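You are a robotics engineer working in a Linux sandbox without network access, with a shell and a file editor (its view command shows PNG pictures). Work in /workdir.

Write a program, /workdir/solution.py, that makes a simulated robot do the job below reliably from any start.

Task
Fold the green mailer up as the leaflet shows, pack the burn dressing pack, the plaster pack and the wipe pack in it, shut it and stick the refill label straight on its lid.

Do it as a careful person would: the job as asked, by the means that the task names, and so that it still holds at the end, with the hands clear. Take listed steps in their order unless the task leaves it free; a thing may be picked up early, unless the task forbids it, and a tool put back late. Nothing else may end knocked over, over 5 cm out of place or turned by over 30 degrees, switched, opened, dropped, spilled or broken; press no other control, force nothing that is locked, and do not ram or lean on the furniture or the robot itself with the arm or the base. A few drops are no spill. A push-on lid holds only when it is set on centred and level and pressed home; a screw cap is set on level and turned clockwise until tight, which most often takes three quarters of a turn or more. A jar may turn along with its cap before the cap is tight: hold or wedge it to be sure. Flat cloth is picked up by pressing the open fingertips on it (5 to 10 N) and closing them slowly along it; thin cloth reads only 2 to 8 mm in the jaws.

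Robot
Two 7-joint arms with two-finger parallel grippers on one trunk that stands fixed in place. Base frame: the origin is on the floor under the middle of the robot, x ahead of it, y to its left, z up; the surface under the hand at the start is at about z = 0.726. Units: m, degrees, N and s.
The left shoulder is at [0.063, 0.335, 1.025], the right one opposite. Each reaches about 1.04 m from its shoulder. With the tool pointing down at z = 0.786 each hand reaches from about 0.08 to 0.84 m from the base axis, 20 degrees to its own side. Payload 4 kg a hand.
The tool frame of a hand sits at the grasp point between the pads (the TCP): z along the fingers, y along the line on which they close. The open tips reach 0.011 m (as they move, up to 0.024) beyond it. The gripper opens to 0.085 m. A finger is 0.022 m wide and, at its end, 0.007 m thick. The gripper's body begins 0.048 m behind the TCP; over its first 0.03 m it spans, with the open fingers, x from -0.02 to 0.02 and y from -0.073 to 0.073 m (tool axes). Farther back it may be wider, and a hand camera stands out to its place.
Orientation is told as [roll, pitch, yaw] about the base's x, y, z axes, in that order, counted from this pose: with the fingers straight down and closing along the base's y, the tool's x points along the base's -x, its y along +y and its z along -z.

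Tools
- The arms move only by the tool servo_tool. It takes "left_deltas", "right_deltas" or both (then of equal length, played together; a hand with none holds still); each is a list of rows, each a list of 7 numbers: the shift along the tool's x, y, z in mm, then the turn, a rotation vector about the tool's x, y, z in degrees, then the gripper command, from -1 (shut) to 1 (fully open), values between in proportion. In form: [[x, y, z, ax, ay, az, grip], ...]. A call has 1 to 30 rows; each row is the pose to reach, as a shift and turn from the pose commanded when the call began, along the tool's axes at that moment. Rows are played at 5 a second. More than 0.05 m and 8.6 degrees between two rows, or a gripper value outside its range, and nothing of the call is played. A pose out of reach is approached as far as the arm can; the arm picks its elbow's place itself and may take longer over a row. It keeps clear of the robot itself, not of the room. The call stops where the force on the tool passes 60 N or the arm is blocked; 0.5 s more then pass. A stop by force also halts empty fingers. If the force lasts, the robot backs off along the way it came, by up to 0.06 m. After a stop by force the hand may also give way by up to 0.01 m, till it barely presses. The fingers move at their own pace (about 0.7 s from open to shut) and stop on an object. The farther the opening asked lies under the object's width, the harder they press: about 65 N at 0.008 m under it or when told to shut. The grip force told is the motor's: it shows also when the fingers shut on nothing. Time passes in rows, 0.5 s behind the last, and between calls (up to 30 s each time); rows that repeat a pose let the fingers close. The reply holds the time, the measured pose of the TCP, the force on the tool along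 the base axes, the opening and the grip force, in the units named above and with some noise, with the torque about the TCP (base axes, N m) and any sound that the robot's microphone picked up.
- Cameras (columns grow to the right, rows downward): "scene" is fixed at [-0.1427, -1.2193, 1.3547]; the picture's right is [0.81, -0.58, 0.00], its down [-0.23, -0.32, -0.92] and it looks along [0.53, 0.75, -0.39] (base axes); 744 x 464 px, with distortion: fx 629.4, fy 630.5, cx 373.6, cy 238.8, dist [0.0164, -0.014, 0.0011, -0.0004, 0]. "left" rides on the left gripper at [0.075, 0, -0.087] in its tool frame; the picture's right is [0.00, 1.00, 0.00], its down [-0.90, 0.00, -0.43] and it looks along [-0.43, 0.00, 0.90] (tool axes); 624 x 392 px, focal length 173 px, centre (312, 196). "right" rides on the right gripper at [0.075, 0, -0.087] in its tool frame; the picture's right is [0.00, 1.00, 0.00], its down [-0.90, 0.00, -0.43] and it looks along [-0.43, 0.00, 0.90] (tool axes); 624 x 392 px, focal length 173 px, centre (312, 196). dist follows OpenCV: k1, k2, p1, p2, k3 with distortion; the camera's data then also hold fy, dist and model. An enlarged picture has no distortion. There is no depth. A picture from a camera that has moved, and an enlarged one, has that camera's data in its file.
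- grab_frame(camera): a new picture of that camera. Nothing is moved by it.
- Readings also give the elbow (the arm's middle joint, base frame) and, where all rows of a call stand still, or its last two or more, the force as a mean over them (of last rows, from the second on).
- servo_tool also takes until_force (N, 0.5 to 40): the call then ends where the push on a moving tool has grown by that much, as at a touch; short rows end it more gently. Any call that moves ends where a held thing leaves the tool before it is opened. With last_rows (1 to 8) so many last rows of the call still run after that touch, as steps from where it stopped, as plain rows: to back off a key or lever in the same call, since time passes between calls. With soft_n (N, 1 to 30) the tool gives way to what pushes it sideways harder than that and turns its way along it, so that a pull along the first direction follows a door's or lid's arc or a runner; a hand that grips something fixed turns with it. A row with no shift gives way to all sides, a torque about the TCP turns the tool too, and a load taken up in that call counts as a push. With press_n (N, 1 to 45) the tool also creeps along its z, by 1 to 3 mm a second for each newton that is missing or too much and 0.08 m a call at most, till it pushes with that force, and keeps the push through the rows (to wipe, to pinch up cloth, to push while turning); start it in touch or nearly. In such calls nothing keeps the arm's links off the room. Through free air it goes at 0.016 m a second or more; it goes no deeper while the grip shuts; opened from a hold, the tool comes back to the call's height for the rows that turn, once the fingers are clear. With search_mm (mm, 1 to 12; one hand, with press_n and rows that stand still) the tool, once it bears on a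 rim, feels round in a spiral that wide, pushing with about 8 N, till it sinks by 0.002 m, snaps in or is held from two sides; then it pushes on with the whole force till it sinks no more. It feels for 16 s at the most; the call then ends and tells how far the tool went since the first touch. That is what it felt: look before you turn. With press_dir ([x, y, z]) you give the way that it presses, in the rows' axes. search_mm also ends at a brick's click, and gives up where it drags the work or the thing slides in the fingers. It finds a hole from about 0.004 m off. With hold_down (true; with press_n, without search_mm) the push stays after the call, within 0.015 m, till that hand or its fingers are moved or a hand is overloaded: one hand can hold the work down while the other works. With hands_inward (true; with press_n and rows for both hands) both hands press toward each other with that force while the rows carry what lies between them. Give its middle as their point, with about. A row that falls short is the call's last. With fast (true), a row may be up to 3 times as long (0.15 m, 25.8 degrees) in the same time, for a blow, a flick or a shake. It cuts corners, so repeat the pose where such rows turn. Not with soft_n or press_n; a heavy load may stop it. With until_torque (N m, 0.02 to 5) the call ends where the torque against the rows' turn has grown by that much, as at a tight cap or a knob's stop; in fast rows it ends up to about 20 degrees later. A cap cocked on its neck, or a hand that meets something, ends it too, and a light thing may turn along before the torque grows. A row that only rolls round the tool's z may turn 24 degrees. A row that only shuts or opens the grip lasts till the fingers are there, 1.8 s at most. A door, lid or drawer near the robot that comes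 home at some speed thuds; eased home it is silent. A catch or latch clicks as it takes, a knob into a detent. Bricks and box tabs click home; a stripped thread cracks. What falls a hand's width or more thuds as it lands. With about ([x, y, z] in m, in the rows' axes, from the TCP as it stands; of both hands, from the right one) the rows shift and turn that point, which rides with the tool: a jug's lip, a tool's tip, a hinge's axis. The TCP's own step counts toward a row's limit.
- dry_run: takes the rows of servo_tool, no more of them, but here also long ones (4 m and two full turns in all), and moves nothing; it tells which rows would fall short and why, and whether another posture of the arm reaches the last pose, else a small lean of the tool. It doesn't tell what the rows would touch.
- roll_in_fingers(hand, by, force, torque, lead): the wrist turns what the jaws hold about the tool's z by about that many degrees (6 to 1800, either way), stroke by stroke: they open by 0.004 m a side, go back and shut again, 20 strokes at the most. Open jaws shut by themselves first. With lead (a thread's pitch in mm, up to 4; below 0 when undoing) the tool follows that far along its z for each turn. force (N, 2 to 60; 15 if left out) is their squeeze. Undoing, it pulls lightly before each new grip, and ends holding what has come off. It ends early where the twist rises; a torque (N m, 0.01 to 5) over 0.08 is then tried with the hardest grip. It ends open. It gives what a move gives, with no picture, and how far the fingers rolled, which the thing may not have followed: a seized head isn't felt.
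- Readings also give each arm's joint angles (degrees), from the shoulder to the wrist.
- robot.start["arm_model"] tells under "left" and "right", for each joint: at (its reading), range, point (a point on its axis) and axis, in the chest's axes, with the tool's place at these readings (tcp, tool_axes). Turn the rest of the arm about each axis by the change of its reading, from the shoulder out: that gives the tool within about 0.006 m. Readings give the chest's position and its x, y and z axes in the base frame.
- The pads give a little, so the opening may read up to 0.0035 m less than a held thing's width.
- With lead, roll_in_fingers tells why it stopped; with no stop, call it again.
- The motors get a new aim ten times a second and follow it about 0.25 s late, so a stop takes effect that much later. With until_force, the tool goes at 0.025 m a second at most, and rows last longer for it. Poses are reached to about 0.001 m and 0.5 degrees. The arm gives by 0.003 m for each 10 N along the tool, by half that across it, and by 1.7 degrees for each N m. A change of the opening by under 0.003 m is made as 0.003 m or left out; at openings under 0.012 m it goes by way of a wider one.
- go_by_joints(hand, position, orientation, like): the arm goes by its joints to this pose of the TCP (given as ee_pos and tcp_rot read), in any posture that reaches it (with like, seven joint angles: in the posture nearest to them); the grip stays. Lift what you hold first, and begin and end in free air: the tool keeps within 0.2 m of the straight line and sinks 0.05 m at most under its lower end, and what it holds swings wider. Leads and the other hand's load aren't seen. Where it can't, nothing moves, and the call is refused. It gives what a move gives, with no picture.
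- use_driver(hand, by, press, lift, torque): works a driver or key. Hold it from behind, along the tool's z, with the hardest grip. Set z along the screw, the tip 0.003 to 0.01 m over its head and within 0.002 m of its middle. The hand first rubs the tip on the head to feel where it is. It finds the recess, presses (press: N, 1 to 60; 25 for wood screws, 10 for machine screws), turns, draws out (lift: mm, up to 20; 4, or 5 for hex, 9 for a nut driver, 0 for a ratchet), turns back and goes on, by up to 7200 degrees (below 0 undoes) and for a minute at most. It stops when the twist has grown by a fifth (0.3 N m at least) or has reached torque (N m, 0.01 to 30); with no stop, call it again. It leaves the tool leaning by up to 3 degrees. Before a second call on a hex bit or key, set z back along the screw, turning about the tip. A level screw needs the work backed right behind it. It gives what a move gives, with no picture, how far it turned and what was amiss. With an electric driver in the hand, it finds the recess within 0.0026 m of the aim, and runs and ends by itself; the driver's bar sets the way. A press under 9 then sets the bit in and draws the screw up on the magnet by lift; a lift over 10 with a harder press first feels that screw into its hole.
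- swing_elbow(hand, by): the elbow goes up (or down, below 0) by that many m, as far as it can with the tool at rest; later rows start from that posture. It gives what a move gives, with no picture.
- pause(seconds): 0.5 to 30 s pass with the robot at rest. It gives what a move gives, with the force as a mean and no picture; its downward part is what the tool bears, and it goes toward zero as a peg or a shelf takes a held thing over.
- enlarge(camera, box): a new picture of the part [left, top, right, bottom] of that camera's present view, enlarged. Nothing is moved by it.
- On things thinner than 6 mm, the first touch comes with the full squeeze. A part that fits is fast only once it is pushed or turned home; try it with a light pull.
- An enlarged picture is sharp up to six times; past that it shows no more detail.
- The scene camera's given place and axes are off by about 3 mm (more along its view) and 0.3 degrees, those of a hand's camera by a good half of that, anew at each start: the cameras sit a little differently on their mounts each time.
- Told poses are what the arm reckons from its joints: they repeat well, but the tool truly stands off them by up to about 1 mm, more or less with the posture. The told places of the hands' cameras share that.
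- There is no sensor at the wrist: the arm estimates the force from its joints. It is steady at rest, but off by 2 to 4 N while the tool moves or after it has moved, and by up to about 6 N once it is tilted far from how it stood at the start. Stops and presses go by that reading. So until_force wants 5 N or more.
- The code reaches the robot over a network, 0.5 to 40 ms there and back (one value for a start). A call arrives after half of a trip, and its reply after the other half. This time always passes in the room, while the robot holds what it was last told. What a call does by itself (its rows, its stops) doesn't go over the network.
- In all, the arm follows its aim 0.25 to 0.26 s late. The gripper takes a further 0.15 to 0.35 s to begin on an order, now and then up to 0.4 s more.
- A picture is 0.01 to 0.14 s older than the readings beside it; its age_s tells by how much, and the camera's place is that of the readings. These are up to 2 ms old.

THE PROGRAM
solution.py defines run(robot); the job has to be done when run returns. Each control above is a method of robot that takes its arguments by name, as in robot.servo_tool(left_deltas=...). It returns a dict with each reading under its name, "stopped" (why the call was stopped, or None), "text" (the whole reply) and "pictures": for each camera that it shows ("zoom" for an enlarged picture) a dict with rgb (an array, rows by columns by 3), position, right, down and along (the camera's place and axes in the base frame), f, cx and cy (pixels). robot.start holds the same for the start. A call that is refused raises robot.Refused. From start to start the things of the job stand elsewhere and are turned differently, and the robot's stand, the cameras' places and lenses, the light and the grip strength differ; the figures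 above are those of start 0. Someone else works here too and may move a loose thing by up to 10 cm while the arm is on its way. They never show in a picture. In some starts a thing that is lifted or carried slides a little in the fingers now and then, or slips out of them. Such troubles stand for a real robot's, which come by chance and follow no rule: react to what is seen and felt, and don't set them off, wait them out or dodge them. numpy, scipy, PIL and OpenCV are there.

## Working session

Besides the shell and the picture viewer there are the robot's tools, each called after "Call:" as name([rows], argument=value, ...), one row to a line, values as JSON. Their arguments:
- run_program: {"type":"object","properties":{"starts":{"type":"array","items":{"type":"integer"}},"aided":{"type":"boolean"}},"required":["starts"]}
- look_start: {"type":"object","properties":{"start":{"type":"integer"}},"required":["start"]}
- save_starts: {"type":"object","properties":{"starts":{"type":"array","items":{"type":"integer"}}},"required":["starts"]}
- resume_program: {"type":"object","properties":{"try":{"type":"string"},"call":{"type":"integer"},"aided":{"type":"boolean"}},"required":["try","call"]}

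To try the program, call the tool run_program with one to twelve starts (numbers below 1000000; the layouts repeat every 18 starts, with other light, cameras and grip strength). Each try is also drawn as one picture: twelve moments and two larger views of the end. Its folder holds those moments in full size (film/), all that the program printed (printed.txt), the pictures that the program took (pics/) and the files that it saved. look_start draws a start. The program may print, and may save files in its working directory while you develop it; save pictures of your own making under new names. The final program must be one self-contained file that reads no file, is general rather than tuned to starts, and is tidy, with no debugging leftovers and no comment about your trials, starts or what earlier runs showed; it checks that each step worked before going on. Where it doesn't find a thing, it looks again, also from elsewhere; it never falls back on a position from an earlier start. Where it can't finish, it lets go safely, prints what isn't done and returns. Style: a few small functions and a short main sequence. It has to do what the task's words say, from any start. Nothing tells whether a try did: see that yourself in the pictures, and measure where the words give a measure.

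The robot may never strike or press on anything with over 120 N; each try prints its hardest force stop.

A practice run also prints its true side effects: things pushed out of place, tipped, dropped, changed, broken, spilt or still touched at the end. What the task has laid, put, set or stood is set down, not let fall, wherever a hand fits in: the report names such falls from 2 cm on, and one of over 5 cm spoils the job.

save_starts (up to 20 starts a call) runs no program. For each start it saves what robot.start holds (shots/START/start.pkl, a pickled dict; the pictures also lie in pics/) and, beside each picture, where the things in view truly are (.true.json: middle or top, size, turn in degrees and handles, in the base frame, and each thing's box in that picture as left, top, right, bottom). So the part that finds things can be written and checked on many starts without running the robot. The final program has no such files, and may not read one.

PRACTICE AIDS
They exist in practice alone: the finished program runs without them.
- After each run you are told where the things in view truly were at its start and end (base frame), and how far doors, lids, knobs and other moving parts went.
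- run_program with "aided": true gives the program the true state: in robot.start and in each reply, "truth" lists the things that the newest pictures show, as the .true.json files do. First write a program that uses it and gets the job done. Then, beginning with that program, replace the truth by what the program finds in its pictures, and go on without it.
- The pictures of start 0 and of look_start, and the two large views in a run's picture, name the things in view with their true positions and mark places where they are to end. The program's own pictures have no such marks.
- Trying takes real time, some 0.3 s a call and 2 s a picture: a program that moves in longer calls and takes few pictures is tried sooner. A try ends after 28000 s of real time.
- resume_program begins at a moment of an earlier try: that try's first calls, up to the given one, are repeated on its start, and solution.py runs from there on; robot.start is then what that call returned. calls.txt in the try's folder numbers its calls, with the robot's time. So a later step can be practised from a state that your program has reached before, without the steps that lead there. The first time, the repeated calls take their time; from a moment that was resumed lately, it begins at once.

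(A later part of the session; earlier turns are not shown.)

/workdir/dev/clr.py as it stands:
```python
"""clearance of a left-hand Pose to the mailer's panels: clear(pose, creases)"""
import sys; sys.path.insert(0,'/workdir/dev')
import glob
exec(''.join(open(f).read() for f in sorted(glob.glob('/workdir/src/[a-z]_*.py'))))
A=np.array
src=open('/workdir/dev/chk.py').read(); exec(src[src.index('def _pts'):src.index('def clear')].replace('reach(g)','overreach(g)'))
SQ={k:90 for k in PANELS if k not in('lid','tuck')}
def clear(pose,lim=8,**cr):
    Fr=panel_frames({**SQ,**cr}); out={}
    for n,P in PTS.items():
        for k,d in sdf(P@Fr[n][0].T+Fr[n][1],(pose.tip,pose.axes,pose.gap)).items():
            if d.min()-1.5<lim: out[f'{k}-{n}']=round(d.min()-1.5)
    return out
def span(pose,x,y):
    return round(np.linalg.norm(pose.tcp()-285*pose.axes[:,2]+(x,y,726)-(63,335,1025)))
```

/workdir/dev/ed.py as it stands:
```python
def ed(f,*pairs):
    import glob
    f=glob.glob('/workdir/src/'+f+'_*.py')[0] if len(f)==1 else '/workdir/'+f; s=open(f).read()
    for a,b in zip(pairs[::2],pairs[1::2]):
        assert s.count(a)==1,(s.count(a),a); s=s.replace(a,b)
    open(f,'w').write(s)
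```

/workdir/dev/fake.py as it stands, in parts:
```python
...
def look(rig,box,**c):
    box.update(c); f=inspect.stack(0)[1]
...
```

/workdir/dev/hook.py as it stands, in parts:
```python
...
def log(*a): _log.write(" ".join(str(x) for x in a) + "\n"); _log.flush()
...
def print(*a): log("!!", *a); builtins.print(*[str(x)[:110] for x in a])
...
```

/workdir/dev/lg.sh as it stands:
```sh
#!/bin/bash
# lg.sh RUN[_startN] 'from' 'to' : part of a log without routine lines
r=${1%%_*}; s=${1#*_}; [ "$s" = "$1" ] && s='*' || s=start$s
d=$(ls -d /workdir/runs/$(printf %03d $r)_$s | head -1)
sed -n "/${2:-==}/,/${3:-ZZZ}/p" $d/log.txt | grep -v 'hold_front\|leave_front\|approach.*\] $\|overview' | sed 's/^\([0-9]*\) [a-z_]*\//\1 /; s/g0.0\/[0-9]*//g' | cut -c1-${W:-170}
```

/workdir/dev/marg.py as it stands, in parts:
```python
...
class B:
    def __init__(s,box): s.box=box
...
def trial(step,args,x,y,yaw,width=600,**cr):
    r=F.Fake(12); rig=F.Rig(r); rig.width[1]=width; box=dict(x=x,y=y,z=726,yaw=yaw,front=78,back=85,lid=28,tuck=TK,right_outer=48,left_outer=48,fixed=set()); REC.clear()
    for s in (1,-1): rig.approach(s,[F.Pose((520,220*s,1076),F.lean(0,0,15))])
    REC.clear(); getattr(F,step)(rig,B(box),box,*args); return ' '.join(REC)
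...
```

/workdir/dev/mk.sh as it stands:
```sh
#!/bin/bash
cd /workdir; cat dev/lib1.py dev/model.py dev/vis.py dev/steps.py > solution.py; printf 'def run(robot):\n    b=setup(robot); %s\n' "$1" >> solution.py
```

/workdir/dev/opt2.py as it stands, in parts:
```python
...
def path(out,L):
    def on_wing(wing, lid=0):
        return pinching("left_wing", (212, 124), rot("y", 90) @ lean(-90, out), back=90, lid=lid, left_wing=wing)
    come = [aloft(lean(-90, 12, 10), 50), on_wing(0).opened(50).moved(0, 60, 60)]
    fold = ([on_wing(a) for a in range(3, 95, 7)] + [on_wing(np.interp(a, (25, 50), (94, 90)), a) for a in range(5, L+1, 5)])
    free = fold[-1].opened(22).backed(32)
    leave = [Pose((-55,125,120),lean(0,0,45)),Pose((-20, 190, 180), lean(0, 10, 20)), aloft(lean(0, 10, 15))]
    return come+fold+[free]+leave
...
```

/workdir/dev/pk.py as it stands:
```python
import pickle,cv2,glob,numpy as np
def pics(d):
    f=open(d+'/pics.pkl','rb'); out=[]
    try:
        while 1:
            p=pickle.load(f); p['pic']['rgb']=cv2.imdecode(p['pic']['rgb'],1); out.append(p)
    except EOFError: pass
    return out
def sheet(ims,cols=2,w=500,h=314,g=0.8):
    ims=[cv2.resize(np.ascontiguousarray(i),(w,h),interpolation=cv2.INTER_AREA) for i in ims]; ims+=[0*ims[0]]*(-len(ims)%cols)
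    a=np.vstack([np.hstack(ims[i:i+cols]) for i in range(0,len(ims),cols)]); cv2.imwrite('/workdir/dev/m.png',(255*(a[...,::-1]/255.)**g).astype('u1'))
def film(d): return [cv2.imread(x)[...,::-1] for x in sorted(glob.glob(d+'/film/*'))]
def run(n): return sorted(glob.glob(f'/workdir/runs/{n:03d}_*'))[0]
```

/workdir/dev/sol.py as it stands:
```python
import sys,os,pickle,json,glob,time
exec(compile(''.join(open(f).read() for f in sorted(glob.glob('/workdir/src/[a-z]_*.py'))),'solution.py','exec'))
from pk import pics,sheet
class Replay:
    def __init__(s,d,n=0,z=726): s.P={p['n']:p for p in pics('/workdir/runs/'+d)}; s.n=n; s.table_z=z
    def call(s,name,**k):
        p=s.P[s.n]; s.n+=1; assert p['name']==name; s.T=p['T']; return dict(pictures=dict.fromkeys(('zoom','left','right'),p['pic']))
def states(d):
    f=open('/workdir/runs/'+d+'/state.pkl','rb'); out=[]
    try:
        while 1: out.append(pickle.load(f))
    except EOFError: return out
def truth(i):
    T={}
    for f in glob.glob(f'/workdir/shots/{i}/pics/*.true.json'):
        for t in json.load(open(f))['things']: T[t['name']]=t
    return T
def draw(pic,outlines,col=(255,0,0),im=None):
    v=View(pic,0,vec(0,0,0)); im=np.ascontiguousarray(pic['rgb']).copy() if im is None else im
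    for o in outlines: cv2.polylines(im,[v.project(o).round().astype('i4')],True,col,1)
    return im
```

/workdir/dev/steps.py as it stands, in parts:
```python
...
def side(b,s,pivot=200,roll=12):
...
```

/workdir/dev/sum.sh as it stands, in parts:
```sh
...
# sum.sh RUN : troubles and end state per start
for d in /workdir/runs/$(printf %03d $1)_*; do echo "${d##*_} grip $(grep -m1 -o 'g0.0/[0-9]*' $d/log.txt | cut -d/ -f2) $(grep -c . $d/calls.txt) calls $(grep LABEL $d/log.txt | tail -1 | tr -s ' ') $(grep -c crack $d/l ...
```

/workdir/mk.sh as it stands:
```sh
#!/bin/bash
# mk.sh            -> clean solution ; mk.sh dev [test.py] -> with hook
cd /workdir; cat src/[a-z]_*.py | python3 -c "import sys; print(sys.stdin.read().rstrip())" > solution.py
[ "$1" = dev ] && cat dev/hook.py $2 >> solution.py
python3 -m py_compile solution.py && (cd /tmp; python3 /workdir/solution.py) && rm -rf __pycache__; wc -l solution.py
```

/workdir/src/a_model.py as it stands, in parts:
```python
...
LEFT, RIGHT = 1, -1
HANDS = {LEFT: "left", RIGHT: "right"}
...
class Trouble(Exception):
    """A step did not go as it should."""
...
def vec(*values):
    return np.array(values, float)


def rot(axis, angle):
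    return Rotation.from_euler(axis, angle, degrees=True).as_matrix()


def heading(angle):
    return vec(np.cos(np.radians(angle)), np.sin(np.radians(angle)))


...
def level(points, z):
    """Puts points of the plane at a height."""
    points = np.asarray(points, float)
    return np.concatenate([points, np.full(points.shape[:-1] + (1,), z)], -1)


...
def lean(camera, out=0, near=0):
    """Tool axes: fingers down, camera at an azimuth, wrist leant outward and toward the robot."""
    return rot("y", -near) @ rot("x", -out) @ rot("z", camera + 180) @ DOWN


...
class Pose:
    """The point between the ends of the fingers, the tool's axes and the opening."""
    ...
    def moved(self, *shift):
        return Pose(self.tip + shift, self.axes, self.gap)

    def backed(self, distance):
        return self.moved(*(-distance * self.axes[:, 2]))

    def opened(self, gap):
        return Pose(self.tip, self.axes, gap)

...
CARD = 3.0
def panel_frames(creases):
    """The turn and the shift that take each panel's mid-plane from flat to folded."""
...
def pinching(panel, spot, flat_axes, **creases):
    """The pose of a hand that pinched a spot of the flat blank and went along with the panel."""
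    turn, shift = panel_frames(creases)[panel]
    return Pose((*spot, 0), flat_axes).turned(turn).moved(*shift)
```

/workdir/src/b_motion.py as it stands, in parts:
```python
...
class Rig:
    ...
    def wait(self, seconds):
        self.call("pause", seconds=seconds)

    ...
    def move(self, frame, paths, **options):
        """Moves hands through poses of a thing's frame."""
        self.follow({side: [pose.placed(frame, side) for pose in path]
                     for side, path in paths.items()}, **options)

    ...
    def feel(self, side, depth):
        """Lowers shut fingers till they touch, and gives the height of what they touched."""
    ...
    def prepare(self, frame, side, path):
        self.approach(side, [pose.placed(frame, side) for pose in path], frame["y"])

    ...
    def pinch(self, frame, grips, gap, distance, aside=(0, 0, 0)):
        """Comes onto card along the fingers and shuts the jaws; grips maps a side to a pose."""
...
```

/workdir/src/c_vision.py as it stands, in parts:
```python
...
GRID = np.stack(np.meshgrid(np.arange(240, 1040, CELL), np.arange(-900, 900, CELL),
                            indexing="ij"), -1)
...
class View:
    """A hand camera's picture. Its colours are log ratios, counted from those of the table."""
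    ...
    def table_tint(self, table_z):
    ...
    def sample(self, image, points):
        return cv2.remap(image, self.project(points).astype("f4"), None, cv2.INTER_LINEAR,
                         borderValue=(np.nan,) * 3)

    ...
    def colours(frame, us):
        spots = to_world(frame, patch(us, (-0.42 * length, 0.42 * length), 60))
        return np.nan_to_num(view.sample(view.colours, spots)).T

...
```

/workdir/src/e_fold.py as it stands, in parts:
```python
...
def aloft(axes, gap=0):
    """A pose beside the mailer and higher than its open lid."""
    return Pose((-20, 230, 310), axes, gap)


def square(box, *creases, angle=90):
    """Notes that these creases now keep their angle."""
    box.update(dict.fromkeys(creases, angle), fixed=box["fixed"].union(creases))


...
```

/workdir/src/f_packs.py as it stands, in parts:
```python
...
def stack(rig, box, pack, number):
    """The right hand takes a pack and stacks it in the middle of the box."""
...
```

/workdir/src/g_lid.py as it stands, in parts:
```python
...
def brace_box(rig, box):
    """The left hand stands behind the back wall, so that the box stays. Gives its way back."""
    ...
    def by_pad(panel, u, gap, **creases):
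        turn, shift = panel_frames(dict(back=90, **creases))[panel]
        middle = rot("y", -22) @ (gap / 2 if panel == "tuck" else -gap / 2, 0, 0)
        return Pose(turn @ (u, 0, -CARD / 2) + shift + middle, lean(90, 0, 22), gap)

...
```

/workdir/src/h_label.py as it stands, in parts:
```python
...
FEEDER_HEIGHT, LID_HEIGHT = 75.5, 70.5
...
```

View /workdir/dev/m.png

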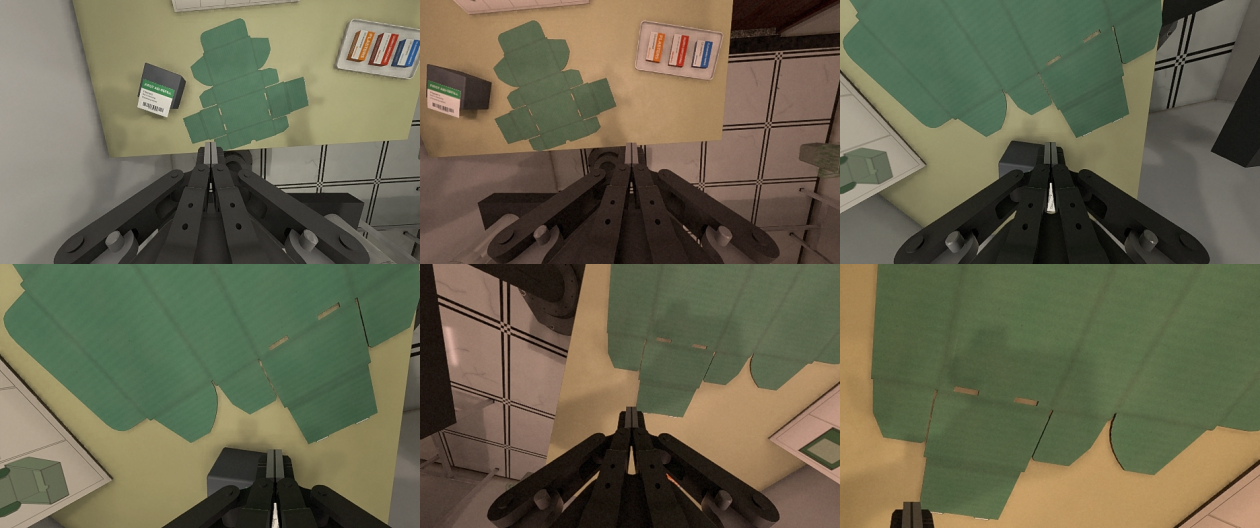

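```bash
cd /workdir/dev && cat > /tmp/a.py <<'E'
from sol import *
d='076_start43'
P=pics('/workdir/runs/'+d); ims=[]
for p in P[:6]:
    if p['name']=='grab_frame': v=full=View(p['pic'],720)
    else: v=View(p['pic'],720,full.tint)
    print(p['n'],p['cam'],v.tint.round(2))
    ims.append(np.dstack([(v.scores['green']*127+128).astype('u1')]*3))
sheet(ims,3,420,264,1)
# cast difference zoom vs full
for d in sorted(glob.glob('/workdir/runs/076_*')):
    P=pics(d); D=[]; Ts={'left':[],'right':[]}
    for a,b in zip(P,P[1:]):
        if b['name']=='enlarge':
            A,B=View(a['pic'],720,vec(0,0,0)),View(b['pic'],720,vec(0,0,0))
            h,w=B.colours.shape[:2]; px=np.stack(np.meshgrid(np.linspace(5,w-5,40),np.linspace(5,h-5,40)),-1)
            pts=B.eye+level((px-B.centre)/B.focal,1)@B.axes*300
            D.append(np.nanmedian(B.sample(B.colours,pts)-A.sample(A.colours,pts),(0,1)))
            try: Ts[a['cam']].append(View(a['pic'],720).tint)
            except Trouble: pass
    D=np.array(D); print(d[-7:],'zoom-full max',abs(D).max(0).round(2),'med',np.median(abs(D),0).round(2),*[f"{k} {np.min(t,0).round(2)[:2]}{np.max(t,0).round(2)[:2]}" for k,t in Ts.items()])
E
python3 - < /tmp/a.py
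```

```text
5 left [ 0.04 -0.36  4.87]
6 right [ 0.27 -0.4   4.74]
10 left [ 0.05 -0.37  4.72]
11 left [ 0.05 -0.37  4.72]
12 right [-0.13 -0.35  4.24]
13 right [-0.13 -0.35  4.24]
start18 zoom-full max [0.01 0.09 0.17] med [0.01 0.07 0.05] left [ 0.1  -0.21][ 0.11 -0.19] right [ 0.13 -0.26][ 0.14 -0.24]
start24 zoom-full max [0.04 0.07 0.21] med [0.01 0.06 0.07] left [-0.03 -0.17][-0.03 -0.16] right [ 0.01 -0.13][ 0.01 -0.11]
start35 zoom-full max [0.12 0.09 0.2 ] med [0.11 0.07 0.04] left [ 0.01 -0.16][ 0.02 -0.14] right [ 0.05 -0.15][ 0.05 -0.13]
start37 zoom-full max [0.09 0.05 0.17] med [0.04 0.02 0.05] left [ 0.   -0.07][ 0.01 -0.06] right [ 0.12 -0.06][ 0.13 -0.05]
start38 zoom-full max [0.14 0.08 0.19] med [0.09 0.03 0.06] left [-0.05 -0.11][-0.04 -0.1 ] right [-0.03 -0.11][-0.03 -0.08]
start39 zoom-full max [0.06 0.06 0.25] med [0.05 0.05 0.04] left [ 0.   -0.15][ 0.01 -0.14] right [ 0.04 -0.12][ 0.05 -0.11]
start40 zoom-full max [0.09 0.08 0.17] med [0.02 0.03 0.04] left [ 0.07 -0.16][ 0.08 -0.15] right [ 0.08 -0.18][ 0.09 -0.17]
start41 zoom-full max [0.07 0.1  0.14] med [0.02 0.06 0.05] left [-0.07 -0.31][-0.06 -0.26] right [ 0.01 -0.28][ 0.02 -0.23]
start43 zoom-full max [0.07 0.13 0.23] med [0.02 0.08 0.04] left [ 0.04 -0.37][ 0.05 -0.35] right [-0.13 -0.39][ 0.27 -0.35]
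start48 zoom-full max [0.11 0.16 0.14] med [0.04 0.1  0.05] left [-0.01 -0.27][-0.   -0.24] right [ 0.06 -0.22][ 0.06 -0.2 ]
start49 zoom-full max [0.16 0.09 0.14] med [0.06 0.06 0.04] left [ 0.01 -0.14][ 0.03 -0.13] right [ 0.12 -0.08][ 0.13 -0.07]
start50 zoom-full max [0.07 0.06 0.14] med [0.06 0.04 0.04] left [ 0.12 -0.11][ 0.13 -0.1 ] right [-0.02 -0.12][ 0.06 -0.05]
```

View /workdir/dev/m.png

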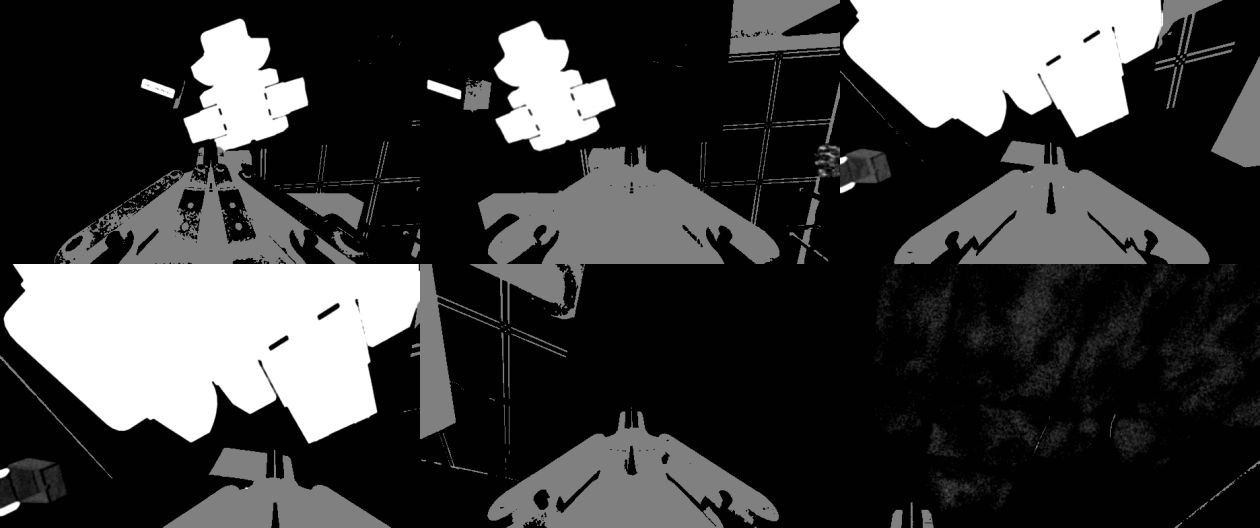

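```bash
cd /workdir/dev && cat > /tmp/a.py <<'E'
from sol import *
for d in sorted(glob.glob('/workdir/runs/076_*')):
    P=pics(d); D=[]; L=[]
    for a,b in zip(P,P[1:]):
        if b['name']=='enlarge' and a['cam']=='right':
            A,B=View(a['pic'],720,vec(0,0,0)),View(b['pic'],720,vec(0,0,0))
            h,w=B.colours.shape[:2]; px=np.stack(np.meshgrid(np.linspace(5,w-5,40),np.linspace(5,h-5,40)),-1)
            pts=B.eye+level((px-B.centre)/B.focal,1)@B.axes*300
            x,y=A.sample(A.colours,pts).reshape(-1,3),B.sample(B.colours,pts).reshape(-1,3); ok=np.isfinite(x+y).all(1)&(x[:,2]>3.7)
            x,y=x[ok],y[ok]; g=x[:,0]<np.percentile(x[:,0],90)-0.3
            if 50<g.sum()<len(g)-50: D.append(np.r_[np.median((y-x)[g],0),np.median((y-x)[~g],0)])
            try: L.append(View(a['pic'],720).tint[2])
            except Trouble: pass
    print(d[-7:],np.median(D,0).round(2),np.std(D,0).round(2),np.round([min(L),L[0],max(L)],2))
E
python3 - < /tmp/a.py
```

```text
start18 [-0.    0.1   0.06 -0.01  0.07  0.05] [0.04 0.02 0.07 0.01 0.01 0.07] [4.72 4.99 5.03]
start24 [ 0.02 -0.08 -0.02  0.01 -0.06 -0.  ] [0.01 0.01 0.08 0.   0.02 0.08] [4.72 4.92 4.99]
start35 [-0.11 -0.1  -0.03 -0.11 -0.07 -0.01] [0.04 0.01 0.07 0.   0.   0.06] [4.67 4.84 4.9 ]
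start37 [ 0.03 -0.04 -0.    0.04 -0.01  0.01] [0.02 0.01 0.06 0.02 0.01 0.06] [4.75 4.81 4.94]
start38 [0.15 0.05 0.05 0.09 0.02 0.04] [0.02 0.01 0.08 0.01 0.   0.07] [4.67 4.88 5.02]
start39 [-0.06 -0.05  0.03 -0.05 -0.05  0.04] [0.01 0.01 0.06 0.   0.   0.05] [4.89 5.1  5.14]
start40 [-0.09 -0.07 -0.06  0.02  0.04 -0.02] [0.02 0.03 0.07 0.05 0.02 0.07] [4.73 4.82 5.01]
start41 [0.   0.03 0.03 0.02 0.06 0.04] [0.01 0.01 0.05 0.   0.   0.05] [4.77 4.77 5.05]
start43 [-0.07 -0.12 -0.05  0.01 -0.14 -0.03] [0.   0.   0.06 0.   0.02 0.05] [4.17 4.24 4.86]
start48 [ 0.09  0.1  -0.07  0.02  0.1  -0.06] [0.04 0.01 0.06 0.01 0.01 0.06] [4.86 5.04 5.1 ]
start49 [-0.16 -0.09 -0.01 -0.04 -0.08  0.01] [0.05 0.03 0.06 0.07 0.09 0.06] [4.87 4.98 5.05]
start50 [ 0.05 -0.03  0.01  0.07 -0.06 -0.  ] [0.04 0.02 0.07 0.03 0.   0.06] [4.7  4.96 5.11]
```

```bash
cd /workdir && grep -B2 REFUSED runs/076_start{35,37,43,49}/log.txt | sed 's/.*076_//; s/log.txt//; s/ dressing.*//; s/ plaster.*//; s/ wipe.*//; s/g0.0\/[0-9]*//g' | cut -c1-190 | head -50; grep -c REFUSED runs/07[0-5]*/log.txt runs/06[4-9]*/log.txt | grep -v ':0' | tr '\n' ' '; grep -n 'go_by' runs/076_start43/calls.txt | tail -2 | cut -c1-300
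```

```text
start35/-395 overview/approach:361 t876 L[-107,374,349]F[-2,1,0] q[29,9,35,90,-7,68,7] box[627,-44,0,0] 
start35/-396 overview/jaws:336 t877 L[-107,374,349]F[-2,1,0] box[627,-44,0,0] 
start35/:400 lay_label/approach:361 REFUSED it found no way there; nothing moved
--
start37/-20 fold_front/slide_blank:733 t56 L[76,-161,202]F[0,-1,1] R[-81,170,200]F[0,0,0] box[614,-74,86,0] 
start37/-  LOOK err [0.8, 3.5, -0.6, -0.3]  1s
start37/:25 slide_blank/approach:361 REFUSED it found no way there; nothing moved
--
start37/-171 roll_side/stand_back_wall:924 t382 R[74,-62,202]F[-1,0,0] box[605,2,0,0] B=89 lid=2
start37/-172 roll_side/stand_back_wall:925 t384 R[-19,-231,310]F[0,0,0] box[605,2,0,0] B=83 lid=1
start37/:173 prepare/approach:361 REFUSED it found no way there; nothing moved
--
start43/-49 let_go/release:383 t61 R[-54,45,170]F[2,0,0] box[558,82,19,0] 
start43/-50 attempt/let_go:397 t63 R[-54,44,301]F[1,0,0] box[558,82,19,0] 
start43/:51 overview/approach:361 REFUSED it found no way there; nothing moved
start43/-!! Trying to fold the front wall: go_by_joints was refused: it found no way there; nothing moved.
start43/:52 overview/approach:361 REFUSED it found no way there; nothing moved
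start43/-!! Trying to fold the front wall: go_by_joints was refused: it found no way there; nothing moved.
start43/:53 overview/approach:361 REFUSED it found no way there; nothing moved
start43/-!! Trying to fold the front wall: go_by_joints was refused: it found no way there; nothing moved.
start43/:54 overview/approach:361 REFUSED it found no way there; nothing moved
--
start49/-  LOOK err [10.7, 21.0, -170.9, -83.6] lid=0/10 tuck=64/172 11s
start49/-!! Trying to shut the lid: the lid is not shut.
start49/:401 overview/approach:361 REFUSED it found no way there; nothing moved
start49/-!! Trying to shut the lid: go_by_joints was refused: it found no way there; nothing moved.
start49/:402 overview/approach:361 REFUSED it found no way there; nothing moved
start49/-!! Trying to shut the lid: go_by_joints was refused: it found no way there; nothing moved.
start49/:403 overview/approach:361 REFUSED it found no way there; nothing moved
start49/-!! Trying to shut the lid: go_by_joints was refused: it found no way there; nothing moved.
start49/:404 overview/approach:361 REFUSED it found no way there; nothing moved
runs/064_start2/log.txt:1 runs/064_start5/log.txt:5 runs/064_start7/log.txt:5 runs/065_start14/log.txt:1 runs/068_start5/log.txt:2 26:26 42.5 s go_by_joints
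27:27 44.7 s go_by_joints
```

```bash
cd /workdir && for s in 39 49; do W=170 dev/lg.sh 76_$s '== fold the lid' '!! Trying to shut' | sed 's/ dressing.*//; s/ plaster.*//; s/ wipe.*//' | grep 'lid=\|tuck=\|lw=\|fold_tuck\|pinch' | head -32 ; echo; done
```

```text
316 pinch:370 t674 L[62,131,186]F[2,1,0]g50.4/0 R[65,-131,186]F[0,-1,0]g50.4/0 box[625,-44,0,0] 
317 pinch:371 t676 L[61,124,152]F[1,1,1]g50.4/0 R[66,-124,152]F[-1,-2,0]g50.4/0 box[625,-44,0,0] 
318 pinch:372 t678 L[63,124,152]F[0,0,0]g2.9/50 R[62,-123,152]F[0,-1,0]g2.9/50 box[626,-45,1,0] llw=0 lid=0
319 fold_wings:1099 t683 L[-26,87,95]F[1,-1,0]g2.9/50 R[-26,-87,95]F[2,-2,2]g2.9/50 box[628,-45,1,0] llw=90 rlw=90
321 release:382 t694 L[-27,85,95]F[1,-1,0]g22.0/0 R[-24,-90,94]F[2,-3,0]g22.0/0 box[628,-43,0,0] llw=82 rlw=82
323 fold_wings:1102 t699 L[-23,178,299]F[0,-1,-1] R[-18,-182,300]F[2,0,1] box[628,-43,0,0] lid=22
  LOOK err [-0.4, 1.5, 0.6, -0.9] lid=24/22 left_wing=75/82 right_wing=82/82 3s
333 centre_box:983 t724 L[-21,230,310]F[0,1,1] R[-21,-229,310]F[2,-1,0] box[556,-44,0,0] llw=81 rlw=81
342 fold_tuck:1134 t740 R[12,-155,215]F[1,-3,-3]g46.4/0 box[553,-43,1,0] 
343 pinch:370 t740 R[12,-100,216]F[2,-4,-2]g46.4/0 box[553,-43,1,0] 
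344 pinch:371 t742 R[12,-65,215]F[3,-4,-2]g46.4/0 box[553,-43,1,0] 
345 pinch:372 t745 R[13,-65,215]F[1,-3,0]g2.9/49 box[553,-43,1,0] B=90 llw=51 lid=18 rlw=51
346 fold_tuck:1136 t750 R[-22,-81,172]F[-5,-11,8]g7.2/53 box[554,-26,10,6] liw=84 lid=24 riw=84 rlw=45 rwt=96 tuck=83
347 fold_tuck:1137 t761 box[553,-25,11,6] lid=25 rlw=44 tuck=84
348 fold_tuck:1138 t763 R[-15,-69,191]F[1,-2,-4]g2.9/49 box[551,-37,7,1] lwt=95 lid=22 riw=85 rlw=51 rwt=94 tuck=55
349 release:382 t765 R[-12,-68,191]F[0,-2,-4]g28.1/0 box[549,-39,6,0] tuck=49
350 release:383 t766 R[-16,-113,191]F[2,-3,-2]g28.1/0 box[549,-39,6,0] llw=41
351 fold_tuck:1140 t772 L[10,225,310]F[0,0,-1] R[-38,-232,310]F[1,-2,1] box[549,-39,6,0] 
  LOOK err [0.5, 2.1, 0.6, -0.1] tuck=53/49 2s
361 shut_lid:1167 t799 R[19,1,118]F[-1,-3,16]g48.8/5 box[514,-41,6,0] lid=25 rlw=47 rwt=95 tuck=136
362 shut_lid:1167 t801 R[25,2,109]F[2,0,6]g48.4/4 box[505,-42,6,0] llw=40 lid=24 rlw=45 tuck=140
363 shut_lid:1167 t803 R[21,1,108]F[7,-1,34]g48.8/5 box[503,-40,6,0] llw=38 lid=26 rlw=42 rwt=96 tuck=139
364 shut_lid:1168 t805 R[13,1,111]F[2,0,2]g70.4/2 box[505,-41,6,0] llw=37 lid=25 rlw=37 rwt=95 tuck=108

311 pinch:370 t658 L[62,130,185]F[-1,0,-1]g49.9/0 R[62,-133,186]F[0,0,0]g50.4/0 box[609,2,2,0] 
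312 pinch:371 t660 L[62,123,152]F[0,0,-1]g49.9/0 R[62,-125,151]F[2,1,0]g50.4/0 box[609,2,2,0] 
313 pinch:372 t662 L[63,123,151]F[-1,-1,-2]g2.8/44 R[62,-125,151]F[2,1,1]g2.8/45 box[609,2,2,0] llw=0 lid=0
314 fold_wings:1099 t667 L[-25,88,95]F[0,1,2]g2.8/44 R[-28,-86,94]F[1,0,0]g2.8/44 box[611,1,3,0] llw=89 rlw=90
316 release:382 t678 L[-25,88,94]F[0,1,-2]g22.1/0 R[-28,-86,94]F[1,0,0]g22.1/0 box[611,1,3,0] llw=82 rlw=82
318 fold_wings:1102 t683 L[-18,181,300]F[-1,0,0] R[-24,-179,300]F[1,-1,-2] box[611,1,3,0] lid=23
  LOOK err [0.4, -0.3, 0.1, 0.2] lid=25/23 left_wing=85/82 right_wing=85/82 2s
328 centre_box:983 t707 L[-19,230,310]F[0,-1,-2] R[-19,-231,310]F[0,-1,0] box[554,0,0,0] llw=81 lid=22 rlw=81
337 fold_tuck:1134 t723 R[-19,-154,198]F[-2,-2,2]g46.0/0 box[550,0,0,0] 
338 pinch:370 t724 R[-19,-98,199]F[-1,-3,3]g46.0/0 box[550,0,0,0] 
339 pinch:371 t726 R[-19,-82,199]F[-2,-2,3]g46.0/0 box[550,18,0,0] 
340 pinch:372 t728 R[-17,-83,198]F[-2,-3,3] box[549,19,0,0] 
359 fold_tuck:1134 t763 R[4,-152,210]F[-3,-2,4]g46.0/0 box[548,18,0,0] 
360 pinch:370 t764 R[3,-98,210]F[-2,-3,3]g46.0/0 box[548,18,0,0] 
361 pinch:371 t766 R[2,-63,211]F[-3,-3,3]g46.0/0 box[548,18,0,0] 
362 pinch:372 t768 R[4,-64,211]F[-2,-2,6]g2.8/45 box[546,19,0,0] tuck=-2
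363 fold_tuck:1136 t773 R[-22,-64,162]F[-8,-4,8]g3.2/45 box[551,20,1,0] B=90 llw=83 lid=26 rlw=83 rwt=94 tuck=93
364 fold_tuck:1137 t784 box[551,20,2,0] llw=84 lid=27
365 fold_tuck:1138 t786 R[-20,-64,183]F[-1,0,4]g2.8/44 box[548,19,1,0] llw=82 lid=24 rlw=82 tuck=59
366 release:382 t788 R[-20,-64,183]F[-1,-1,3]g28.1/0 box[548,19,1,0] tuck=54
368 fold_tuck:1140 t794 L[-15,230,310]F[-1,1,-1] R[-20,-230,309]F[-1,-1,1] box[548,19,1,0] 
  LOOK err [0.6, 1.6, 0.1, -1.0] tuck=58/54 2s
377 shut_lid:1166 t814 R[13,2,206]F[1,-1,0]g68.3/0 box[546,19,1,0] lid=23 rlw=81
378 shut_lid:1167 t821 R[15,2,106]F[4,0,4]g49.2/3 box[515,19,0,0] llw=85 lid=28 rlw=85 tuck=135
379 shut_lid:1167 t824 R[12,1,102]F[4,-1,18]g51.3/11 box[509,20,0,0] B=91 liw=87 llw=86 lid=31 rlw=86 rwt=95 tuck=133
380 shut_lid:1168 t828 R[-5,2,87]F[0,-4,37]g75.9/26 box[516,21,0,4] B=89 llw=88 lid=53 riw=85 rlw=88 tuck=104
381 shut_lid:1169 t831 L[24,232,310]F[0,1,0] R[-3,1,101]F[1,-2,0]g70.8/2 box[505,19,0,0] B=91 llw=87 lid=35 riw=86 rlw=87 rwt=94 tuck=108
382 shut_lid:1170 t836 R[37,2,113]F[11,0,34]g22.1/25 box[479,23,0,0] liw=85 llw=49 lwt=95 lid=15 rlw=49 tuck=162
383 feel:341 t837 R[48,2,114]F[0,-2,2]g11.5/43 box[469,23,0,1] B=90 tuck=172
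384 shut_lid:1173 t840 R[52,31,308]F[1,0,-2]g11.5/46 box[560,-261,90,15] lid=10
  LOOK err [10.7, 21.0, -170.9, -83.6] lid=0/10 tuck=64/172 11s
```

```bash
cd /workdir/dev && cat marg.py | cut -c1-250; cat > /tmp/a.py <<'E'
from clr import *
for spot,out in (((212,124),12),((212,118),12),((214,116),12),((214,116),8)):
    print(spot,out)
    for w,L in ((0,0),(30,0),(60,0),(94,0),(90,50),(90,56),(90,60)):
        p=pinching("left_wing", spot, rot("y", 90) @ lean(-90, out),back=90, lid=L, left_wing=w)
        for g in ((3,50) if w==0 else (3,22) if L else (3,)):
            print('  ',w,L,g,{k:v for k,v in clear(p.opened(g),8,lid=L,left_wing=w,tuck=0).items() if 'wing' not in k})
E
python3 - < /tmp/a.py
```

```text
"""best rehearsal margins of one step over box places: marg.py step arg x,y,yaw ..."""
import sys; sys.argv_=sys.argv; sys.path.insert(0,'/workdir/dev')
import fake as F
from fake import np,itertools,vec,wrap
REC=[]; TK=55*("shut_lid" in sys.argv)
_re=F.Arm.rehearse
def rehearse(self,path,now,room):
    out=_re(self,path,now,room); q=out[0][None]; worst=(99,); rows=F.fill_in({0:[path[0],*path]},20,6)[0]
    for i,row in enumerate(rows):
        q,el,miss=self.follow(q,row); sp=np.minimum(q-self.limits[:,0],self.limits[:,1]-q)[0]
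        c={f'q{k+1}':sp[k] for k in range(7)}; c.update(sing=abs(q[0,5]),elbow=room(el)[0]/4,str=q[0,3]-12,miss=99 if miss[0]<30 else -99)
        k=min(c,key=c.get); worst=min(worst,(round(c[k]),k,i))
    REC.append(f"{'LR'[self.side<0]}{worst[0]}:{worst[1]}@{worst[2]}/{len(rows)}"); return out
F.Arm.rehearse=rehearse
class B:
    def __init__(s,box): s.box=box
    def place_for_side(s,side): return {k:s.box[k] for k in('x','y','yaw')}
    place_for_box=lambda s,x:s.place_for_side(0)
def trial(step,args,x,y,yaw,width=600,**cr):
    r=F.Fake(12); rig=F.Rig(r); rig.width[1]=width; box=dict(x=x,y=y,z=726,yaw=yaw,front=78,back=85,lid=28,tuck=TK,right_outer=48,left_outer=48,fixed=set()); REC.clear()
    for s in (1,-1): rig.approach(s,[F.Pose((520,220*s,1076),F.lean(0,0,15))])
    REC.clear(); getattr(F,step)(rig,B(box),box,*args); return ' '.join(REC)
if __name__=='__main__':
    step=sys.argv[1]; args=[int(a) for a in sys.argv[2:] if ',' not in a]
    for p in sys.argv[2:]:
        if ',' in p: print(p,trial(step,args,*map(float,p.split(','))),flush=True)
(212, 124) 12
   0 0 3 {}
   0 0 50 {}
   30 0 3 {}
   60 0 3 {}
   94 0 3 {}
   90 50 3 {}
   90 50 22 {}
   90 56 3 {'pad-left_outer': 6, 'pad-left_top': 3, 'pad-left_inner': 3}
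   90 56 22 {'pad-left_outer': 3, 'pad-left_top': 3, 'pad-left_inner': 7}
   90 60 3 {'pad-front': 7, 'link-front': 5, 'pad-left_front_ear': 3, 'link-left_front_ear': 8, 'pad-left_outer': 1, 'link-left_outer': 4, 'pad-left_top': -2, 'link-left_top': 5, 'pad-left_inner': -2, 'link-left_inner': 6}
   90 60 22 {'pad-front': 7, 'link-front': 5, 'pad-left_front_ear': 3, 'pad-left_outer': -2, 'link-left_outer': 6, 'pad-left_top': -2, 'link-left_top': 7, 'pad-left_inner': 5}
(212, 118) 12
   0 0 3 {}
   0 0 50 {}
   30 0 3 {}
   60 0 3 {}
   94 0 3 {}
   90 50 3 {}
   90 50 22 {}
   90 56 3 {}
   90 56 22 {}
   90 60 3 {'pad-left_front_ear': 8, 'pad-left_outer': 4, 'pad-left_top': 2, 'pad-left_inner': 2}
   90 60 22 {'pad-left_outer': 2, 'pad-left_top': 2, 'pad-left_inner': 6}
(214, 116) 12
   0 0 3 {}
   0 0 50 {}
   30 0 3 {}
   60 0 3 {}
   94 0 3 {}
   90 50 3 {}
   90 50 22 {}
   90 56 3 {}
   90 56 22 {}
   90 60 3 {'pad-left_outer': 7, 'pad-left_top': 5, 'pad-left_inner': 5}
   90 60 22 {'pad-left_outer': 5, 'pad-left_top': 5, 'pad-left_inner': 8}
(214, 116) 8
   0 0 3 {}
   0 0 50 {}
   30 0 3 {}
   60 0 3 {'body-tuck': 8}
   94 0 3 {'body-tuck': 3}
   90 50 3 {'body-tuck': 4}
   90 50 22 {'body-tuck': 4}
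   90 56 3 {'body-tuck': 4}
   90 56 22 {'body-tuck': 4}
   90 60 3 {'body-tuck': 4, 'pad-left_outer': 7, 'pad-left_top': 5, 'pad-left_inner': 5}
   90 60 22 {'body-tuck': 4, 'pad-left_outer': 5, 'pad-left_top': 5, 'pad-left_inner': 8}
```

```bash
cd /workdir && cat dev/ed.py && cat > /tmp/e.py <<'E'
import sys; sys.path.insert(0,'/workdir/dev')
from ed import ed
ed('c','''    def __init__(self, picture, table_z, tint=None):
''','''    def __init__(self, picture, find_tint):
''','''        self.tint = self.table_tint(table_z) if tint is None else tint
        self.colours -= self.tint
''','''        self.colours -= find_tint(self)
''','''    def project(self, points):''','''    def tint_against(self, other, table_z):
        """The tint that gives this picture the colours of another from the same place."""
        spots = level(GRID, table_z)
        off = self.sample(self.colours, spots) - other.sample(other.colours, spots)
        off = off[(other.sample(other.scores["pale"], spots) > 0.5) & np.isfinite(off).all(-1)]
        check(len(off), "the table is not in view")
        return np.median(off, 0)

    def project(self, points):''','''    view = View(rig.call("grab_frame", camera=HANDS[side])["pictures"][HANDS[side]], rig.table_z)
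''','''    def own_tint(view):
        if side not in rig.tints:
            rig.tints[side] = view.table_tint(rig.table_z)
        return rig.tints[side]

    view = View(rig.call("grab_frame", camera=HANDS[side])["pictures"][HANDS[side]], own_tint)
''','''rig.table_z, view.tint)''','''lambda zoom: zoom.tint_against(view, rig.table_z))''')
ed('b','''        self.holding, self.clicks = {}, 0
''','''        self.holding, self.clicks, self.tints = {}, 0, {}
''','''            raise Trouble(f"{control} was refused: {refusal}") from None''','''            raise Refusal(f"{control} was refused: {refusal}") from None''',
'''        """Goes to the first pose of a path, in a posture from which the rest can be followed."""
''','''        """Goes to where a path begins; where there is no straight way, by a stop on its own side."""
        try:
            self.swing(side, path, work_y)
        except Refusal:
            self.swing(side, [Pose((480, 330 * side, self.table_z + 400), lean(0, 0, 15))], work_y)
            self.swing(side, path, work_y)

    def swing(self, side, path, work_y):
        """Goes to the first pose of a path, in a posture from which the rest can be followed."""
''')
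ed('a','''def check(good''','''class Refusal(Trouble):
    """The robot refused a call."""


def check(good''')
ed('d','''(box, 12, 12)))''','''(box, 12, 18)))''','''rig.feel(side, 25)''','''rig.feel(side, 38)''')
ed('g','(212, 124)','(214, 116)','np.interp(a, (25, 50), (94, 90)), a) for a in np.linspace(lid, 50, 11)','np.interp(a, (25, 50), (94, 90)), a) for a in np.linspace(lid, 58, 13)',
'look(rig, box, lid=25, left_wing=82, right_wing=82)','look(rig, box, lid=32, left_wing=85, right_wing=85)',
'''    square(box, "left_wing", "right_wing", angle=85)
''','''    square(box, "left_wing", "right_wing", angle=87)
    square(box, "lid", angle=box["lid"])
''','''    """The right hand takes the tuck flap from the side and creases it."""
    def on_tuck(tuck):
        return pinching("tuck", (284, 64), rot("y", 90) @ lean(90, 90),
                        back=90, lid=box["lid"], tuck=tuck)
''','''    """From the side, the right hand creases the tuck flap, and the lid so that it rests half shut."""
    def on_tuck(*stops):
        return [pinching("tuck", (284, 64), rot("y", 90) @ lean(90, 90), back=90, lid=lid, tuck=tuck)
                for lid, tuck in through(*stops)]
''','''    fold = [on_tuck(a) for a in np.linspace(box["tuck"], 97, 12)]
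    come = [aloft(fold[0].axes), fold[0].opened(46).backed(90)]
    ease = [on_tuck(a) for a in range(90, 50, -8)]
    leave = [ease[-1].backed(110), aloft(lean(45, 30, 10))]
    rig.prepare(box, RIGHT, come + fold + ease + leave)
    way_back = brace_box(rig, box)
    rig.move(box, {RIGHT: come})
    rig.pinch(box, {RIGHT: fold[0]}, 46, 35)
    rig.move(box, {RIGHT: fold}, turn=6)
    rig.wait(10)
''','''    half = max(box["lid"] - 3, 45)
    low = np.interp(box["lid"], (32, 42, 46), (77, 62, half))
    tilt, fold = on_tuck((box["lid"] + 1, box["tuck"]), (low, 0)), on_tuck((low, 0), (half, 97))
    come = [aloft(tilt[0].axes), tilt[0].opened(56).backed(90)]
    ease = on_tuck((half, 97), (half, 58))
    leave = [ease[-1].backed(110), aloft(lean(45, 30, 10))]
    rig.prepare(box, RIGHT, come + tilt + fold + ease + leave)
    way_back = brace_box(rig, box)
    rig.move(box, {RIGHT: come})
    rig.pinch(box, {RIGHT: tilt[0]}, 56, 35)
    box["fixed"] -= {"lid"}
    for crease in tilt, fold:
        rig.move(box, {RIGHT: crease}, step=10, turn=6)
        rig.wait(10)
''','''look(rig, box, tuck=55)''','''look(rig, box, lid=half, tuck=55)''',
'''    def by_pad(panel, u, gap, **creases):
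        turn, shift = panel_frames(dict(back=90, **creases))[panel]
        middle = rot("y", -22) @ (gap / 2 if panel == "tuck" else -gap / 2, 0, 0)
        return Pose(turn @ (u, 0, -CARD / 2) + shift + middle, lean(90, 0, 22), gap)

    def astride(lid, tuck):
        down_flap = min((48 * heading(lid - 22)[0] - 2) / heading(tuck)[1], 45)
        return by_pad("tuck", 250 + down_flap, 48, lid=lid, tuck=tuck)
''','''    def by_pad(panel, u, gap, near=22, **creases):
        turn, shift = panel_frames(dict(back=90, **creases))[panel]
        middle = rot("y", -near) @ (gap / 2 if panel == "tuck" else -gap / 2, 0, 0)
        return Pose(turn @ (u, 0, -CARD / 2) + shift + middle, lean(90, 0, near), gap)

    def astride(lid, tuck, gap):
        near = min(lid + tuck / 2 - 82, 22)
        down_flap = min((gap * heading(lid - near)[0] - 2) / heading(tuck)[1], 45)
        return by_pad("tuck", 250 + down_flap, gap, near, lid=lid, tuck=tuck)
''','''    catch = Pose(by_pad("lid", 250, 0, lid=box["lid"]).tip - (4, 0, 38), lean(90, 0, 3), 68)
    come = [aloft(lean(45, 10, 15), 48), catch.moved(-20, 30, 130), catch.moved(0, 0, 65)]
    stops = (48, 114), (51, 120), (62, 120), (70, 106)
    lead = [catch, catch.opened(50).moved(-9, 0, -3)] + [
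        astride(*angles) for leg in zip(stops, stops[1:]) for angles in np.linspace(*leg, 6)]
''','''    half = np.clip(box["lid"] - 2, 48, 55)
    lead = [astride(*row) for row in through((min(box["lid"], 55), 54, 72), (half, 114, 48),
                                             (half + 3, 120, 48), (62, 120, 48), (70, 106, 48))]
    come = [aloft(lean(45, 10, 15), 48), lead[0].moved(0, 30, 110), lead[0].backed(35)]
''','''{RIGHT: lead}, step=5)''','''{RIGHT: lead}, step=5, turn=4, until_force=16)''',
'''{RIGHT: shut}, step=3)''','''{RIGHT: shut}, step=3, until_force=20)''',
'''    log("HEIGHT", height)
''','',
'''    check(height < LID_HEIGHT + 4 and box["tuck"] > 70, "the lid is not shut")''','''    check(height < LID_HEIGHT + 4 and min(box["lid"], box["tuck"]) > 75, "the lid is not shut")''')
ed('a','''def level(points, z):''','''def through(*stops):
    """Values that lead through these stops in even steps."""
    return [row for leg in zip(stops, stops[1:]) for row in np.linspace(*leg, 8, False)] + [stops[-1]]


def level(points, z):''')
E
python3 /tmp/e.py; sed -i 's/s.n=n; s.table_z=z/s.n=n; s.table_z=z; s.tints={(1 if p["cam"]=="left" else -1):View(p["pic"],lambda v:0).table_tint(z) for p in list(s.P.values())[:2] if p["name"]=="grab_frame"}/; s/View(pic,0,vec(0,0,0))/View(pic,lambda v:0)/' dev/sol.py; ./mk.sh; cd dev; (python3 marg.py fold_wings 630,-44,0 608,30,0 &  python3 marg.py fold_tuck 555,-44,0 555,30,0 & python3 marg.py shut_lid 555,-44,0 555,30,0; wait)
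```

```text
def ed(f,*pairs):
    import glob
    f=glob.glob('/workdir/src/'+f+'_*.py')[0] if len(f)==1 else '/workdir/'+f; s=open(f).read()
    for a,b in zip(pairs[::2],pairs[1::2]):
        assert s.count(a)==1,(s.count(a),a); s=s.replace(a,b)
    open(f,'w').write(s)
1364 solution.py
555,-44,0 R17:q6@0/66 L23:q6@9/24
555,30,0 R27:q6@0/66 L17:q6@9/24
555,-44,0 R-16:q6@11/74 L23:q6@9/24
630,-44,0 L17:q7@50/68 R9:q6@50/68
555,30,0 R-109:str@61/74 L17:q6@9/24
608,30,0 L8:q6@50/68 R13:q6@50/68
```

```bash
cd /workdir/dev && cat > /tmp/a.py <<'E'
import marg as M, re, multiprocessing as mp
F=M.F
src=open('/workdir/src/g_lid.py').read()
def one(a):
    s,low,y=a
    exec(src.replace('rot("y", 90) @ lean(90, 90)',f'rot("z",{s}) @ rot("y", 90) @ lean(90, 90)').replace('(77, 62',f'({low}, 62'),F.__dict__)
    return f"{a} {M.trial('fold_tuck',[],555,y,0).split()[0]}"
for r in mp.Pool(8).map(one,[(s,low,y) for s in (0,-10,-20,10) for low in (77,68) for y in (-70,-44,0,40)]): print(r)
E
python3 - < /tmp/a.py | paste - - - -; grep -h 'brace_box:1115' ../runs/076*/log.txt | grep -o 'box\[.*\]' | cut -d' ' -f1 | tr '\n' ' '
```

```text
(0, 77, -70) R15:q6@0/66	(0, 77, -44) R17:q6@0/66	(0, 77, 0) R24:q6@0/66	(0, 77, 40) R28:elbow@52/66
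(0, 68, -70) R15:q6@0/66	(0, 68, -44) R17:q6@0/66	(0, 68, 0) R24:q6@0/66	(0, 68, 40) R28:elbow@52/66
(-10, 77, -70) R17:q6@0/65	(-10, 77, -44) R20:q6@0/65	(-10, 77, 0) R26:q4@56/65	(-10, 77, 40) R24:q4@55/65
(-10, 68, -70) R17:q6@0/65	(-10, 68, -44) R20:q6@0/65	(-10, 68, 0) R26:q4@56/65	(-10, 68, 40) R24:q4@55/65
(-20, 77, -70) R20:q4@17/64	(-20, 77, -44) R19:q4@17/64	(-20, 77, 0) R17:q4@54/64	(-20, 77, 40) R14:q4@54/64
(-20, 68, -70) R20:q4@19/64	(-20, 68, -44) R19:q4@18/64	(-20, 68, 0) R17:q4@54/64	(-20, 68, 40) R14:q4@54/64
(10, 77, -70) R15:elbow@54/68	(10, 77, -44) R18:elbow@54/68	(10, 77, 0) R22:q6@0/68	(10, 77, 40) R27:q6@0/68
(10, 68, -70) R15:q6@0/68	(10, 68, -44) R18:elbow@54/68	(10, 68, 0) R22:q6@0/68	(10, 68, 40) R27:q6@0/68
box[553,-44,-1,0] box[550,-23,-1,0] box[545,-23,1,0] box[555,-43,0,0] box[555,-43,1,0] box[551,-44,0,0] box[548,-45,1,0] box[552,-44,0,0] box[549,-24,0,0] box[545,-23,1,0] box[551,-44,0,0] box[546,-26,0,0] box[540,-26,0,0] box[554,-43,0,0] box[546,-39,7,0] box[558,-44,0,0] box[555,-44,1,0] box[554,-44,0,0] box[555,-44,1,0] box[553,-44,0,0] box[549,-43,0,0] box[557,-45,0,0] box[556,-44,1,0] box[550,0,0,0] box[548,18,0,0] box[546,19,1,0] box[552,16,0,0] box[552,16,0,0] 
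```

```bash
cd /workdir/dev && cat > qs.py <<'E'
"""quasi-static lid+tuck pushed by one pad"""
import numpy as np, itertools
R=np.radians
def P(L,T,b): return 120*np.exp(1j*R(L))+b*np.exp(1j*R(L+T))
def inv(p,b):
    c=(abs(p)**2-120**2-b*b)/240/b
    if abs(c)>1: return None
    T=np.degrees(np.arccos(c)); return np.degrees(np.angle(p/(120+b*np.exp(1j*R(T))))),T
def sim(path,L0,mu,fr,T0=54):
    rest=L0-(fr if fr>10 else 0); b=None; bs=[]; Ls=[]
    for p in np.concatenate([np.linspace(a,c,30) for a,c in zip(path,path[1:])]):
        if b is None:
            q=(p-120*np.exp(1j*R(L0)))/np.exp(1j*R(L0+T0))
            if q.imag<0: continue
            b=q.real
        for _ in range(400):
            s=inv(p,b)
            if s is None or b<2: return 0,max(bs or [0]),0,0
            L,T=s; N=max(min(T-T0,48),.01)/b; want=N*(b+120*np.cos(R(T)))-(L-rest); lim=mu*N*120*np.sin(R(T))+fr
            if abs(want)<=lim: break
            b-=.2*np.sign(want)
        bs.append(b); Ls.append(L)
    return min(bs),max(bs),min(Ls),max(Ls)
def thr(*st): return [P(*r) for a,c in zip(st,st[1:]) for r in np.linspace(a,c,4)]
def old(L):
    c=120*np.exp(1j*R(L)); return [c+30+38j,c-40+38j,c-42+38j,P(48,114,45),P(51,120,45)]
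H=lambda L:np.clip(L-2,48,55)
C=dict(old=old,lin=lambda L:thr((L-8,54,45),(L,54,45),(H(L),114,45),(H(L)+3,120,45)),
 dip=lambda L:thr((L-8,54,48),(L,54,48),(max(L,52),72,48),(H(L),114,45),(H(L)+3,120,45)),
 dip2=lambda L:thr((L-8,54,45),(L,54,45),(H(L)+3,72,45),(H(L),114,45),(H(L)+3,120,45)))
for n,f in C.items():
    print(n)
    for L0,fr in ((36,2),(41,2),(46,5),(45,25),(55,25)):
        o=[]
        for mu in (.25,.4,1):
            r=np.array([sim(f(L0+e),L0,mu,fr) for e in (-2,1,4)]); o.append(f"b{r[:,0].min():3.0f}..{r[:,1].max():.0f} L{r[:,2].min():3.0f}..{r[:,3].max():.0f}")
        print('  ',L0,fr,' | '.join(o))
E
python3 qs.py
```

```text
old
   36 2 b  0..46 L  0..60 | b 14..44 L 36..59 | b 35..45 L 36..57
   41 2 b  0..44 L  0..0 | b 19..44 L 41..60 | b 35..44 L 41..57
   46 5 b  0..44 L  0..0 | b 27..45 L 46..59 | b 36..45 L 46..56
   45 25 b 35..44 L 45..55 | b 35..44 L 45..56 | b 35..44 L 45..56
   55 25 b 38..45 L 48..65 | b 38..45 L 48..65 | b 38..45 L 48..65
lin
   36 2 b  0..45 L  0..0 | b 28..45 L 36..57 | b 42..45 L 36..52
   41 2 b  0..45 L  0..0 | b 24..45 L 41..59 | b 42..45 L 41..53
   46 5 b  0..45 L  0..0 | b 25..45 L 46..59 | b 41..45 L 46..53
   45 25 b 42..46 L 45..53 | b 42..46 L 45..53 | b 42..46 L 45..53
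   55 25 b 41..46 L 53..59 | b 41..46 L 53..59 | b 41..46 L 53..59
dip
   36 2 b 36..48 L 36..56 | b 46..48 L 36..53 | b 47..48 L 36..53
   41 2 b  0..48 L  0..0 | b 44..48 L 41..54 | b 47..48 L 41..53
   46 5 b  0..48 L  0..0 | b 39..48 L 46..55 | b 46..48 L 46..53
   45 25 b 46..49 L 45..53 | b 46..49 L 45..53 | b 46..49 L 45..53
   55 25 b 44..49 L 51..59 | b 44..49 L 51..59 | b 44..49 L 51..59
dip2
   36 2 b 31..46 L 36..57 | b 43..45 L 36..52 | b 44..45 L 36..52
   41 2 b  0..45 L  0..0 | b 39..45 L 41..54 | b 44..45 L 41..52
   46 5 b  0..45 L  0..0 | b 35..45 L 46..56 | b 43..45 L 46..52
   45 25 b 43..46 L 45..52 | b 43..46 L 45..52 | b 43..46 L 45..52
   55 25 b 42..46 L 53..59 | b 42..46 L 53..59 | b 42..46 L 53..59
```

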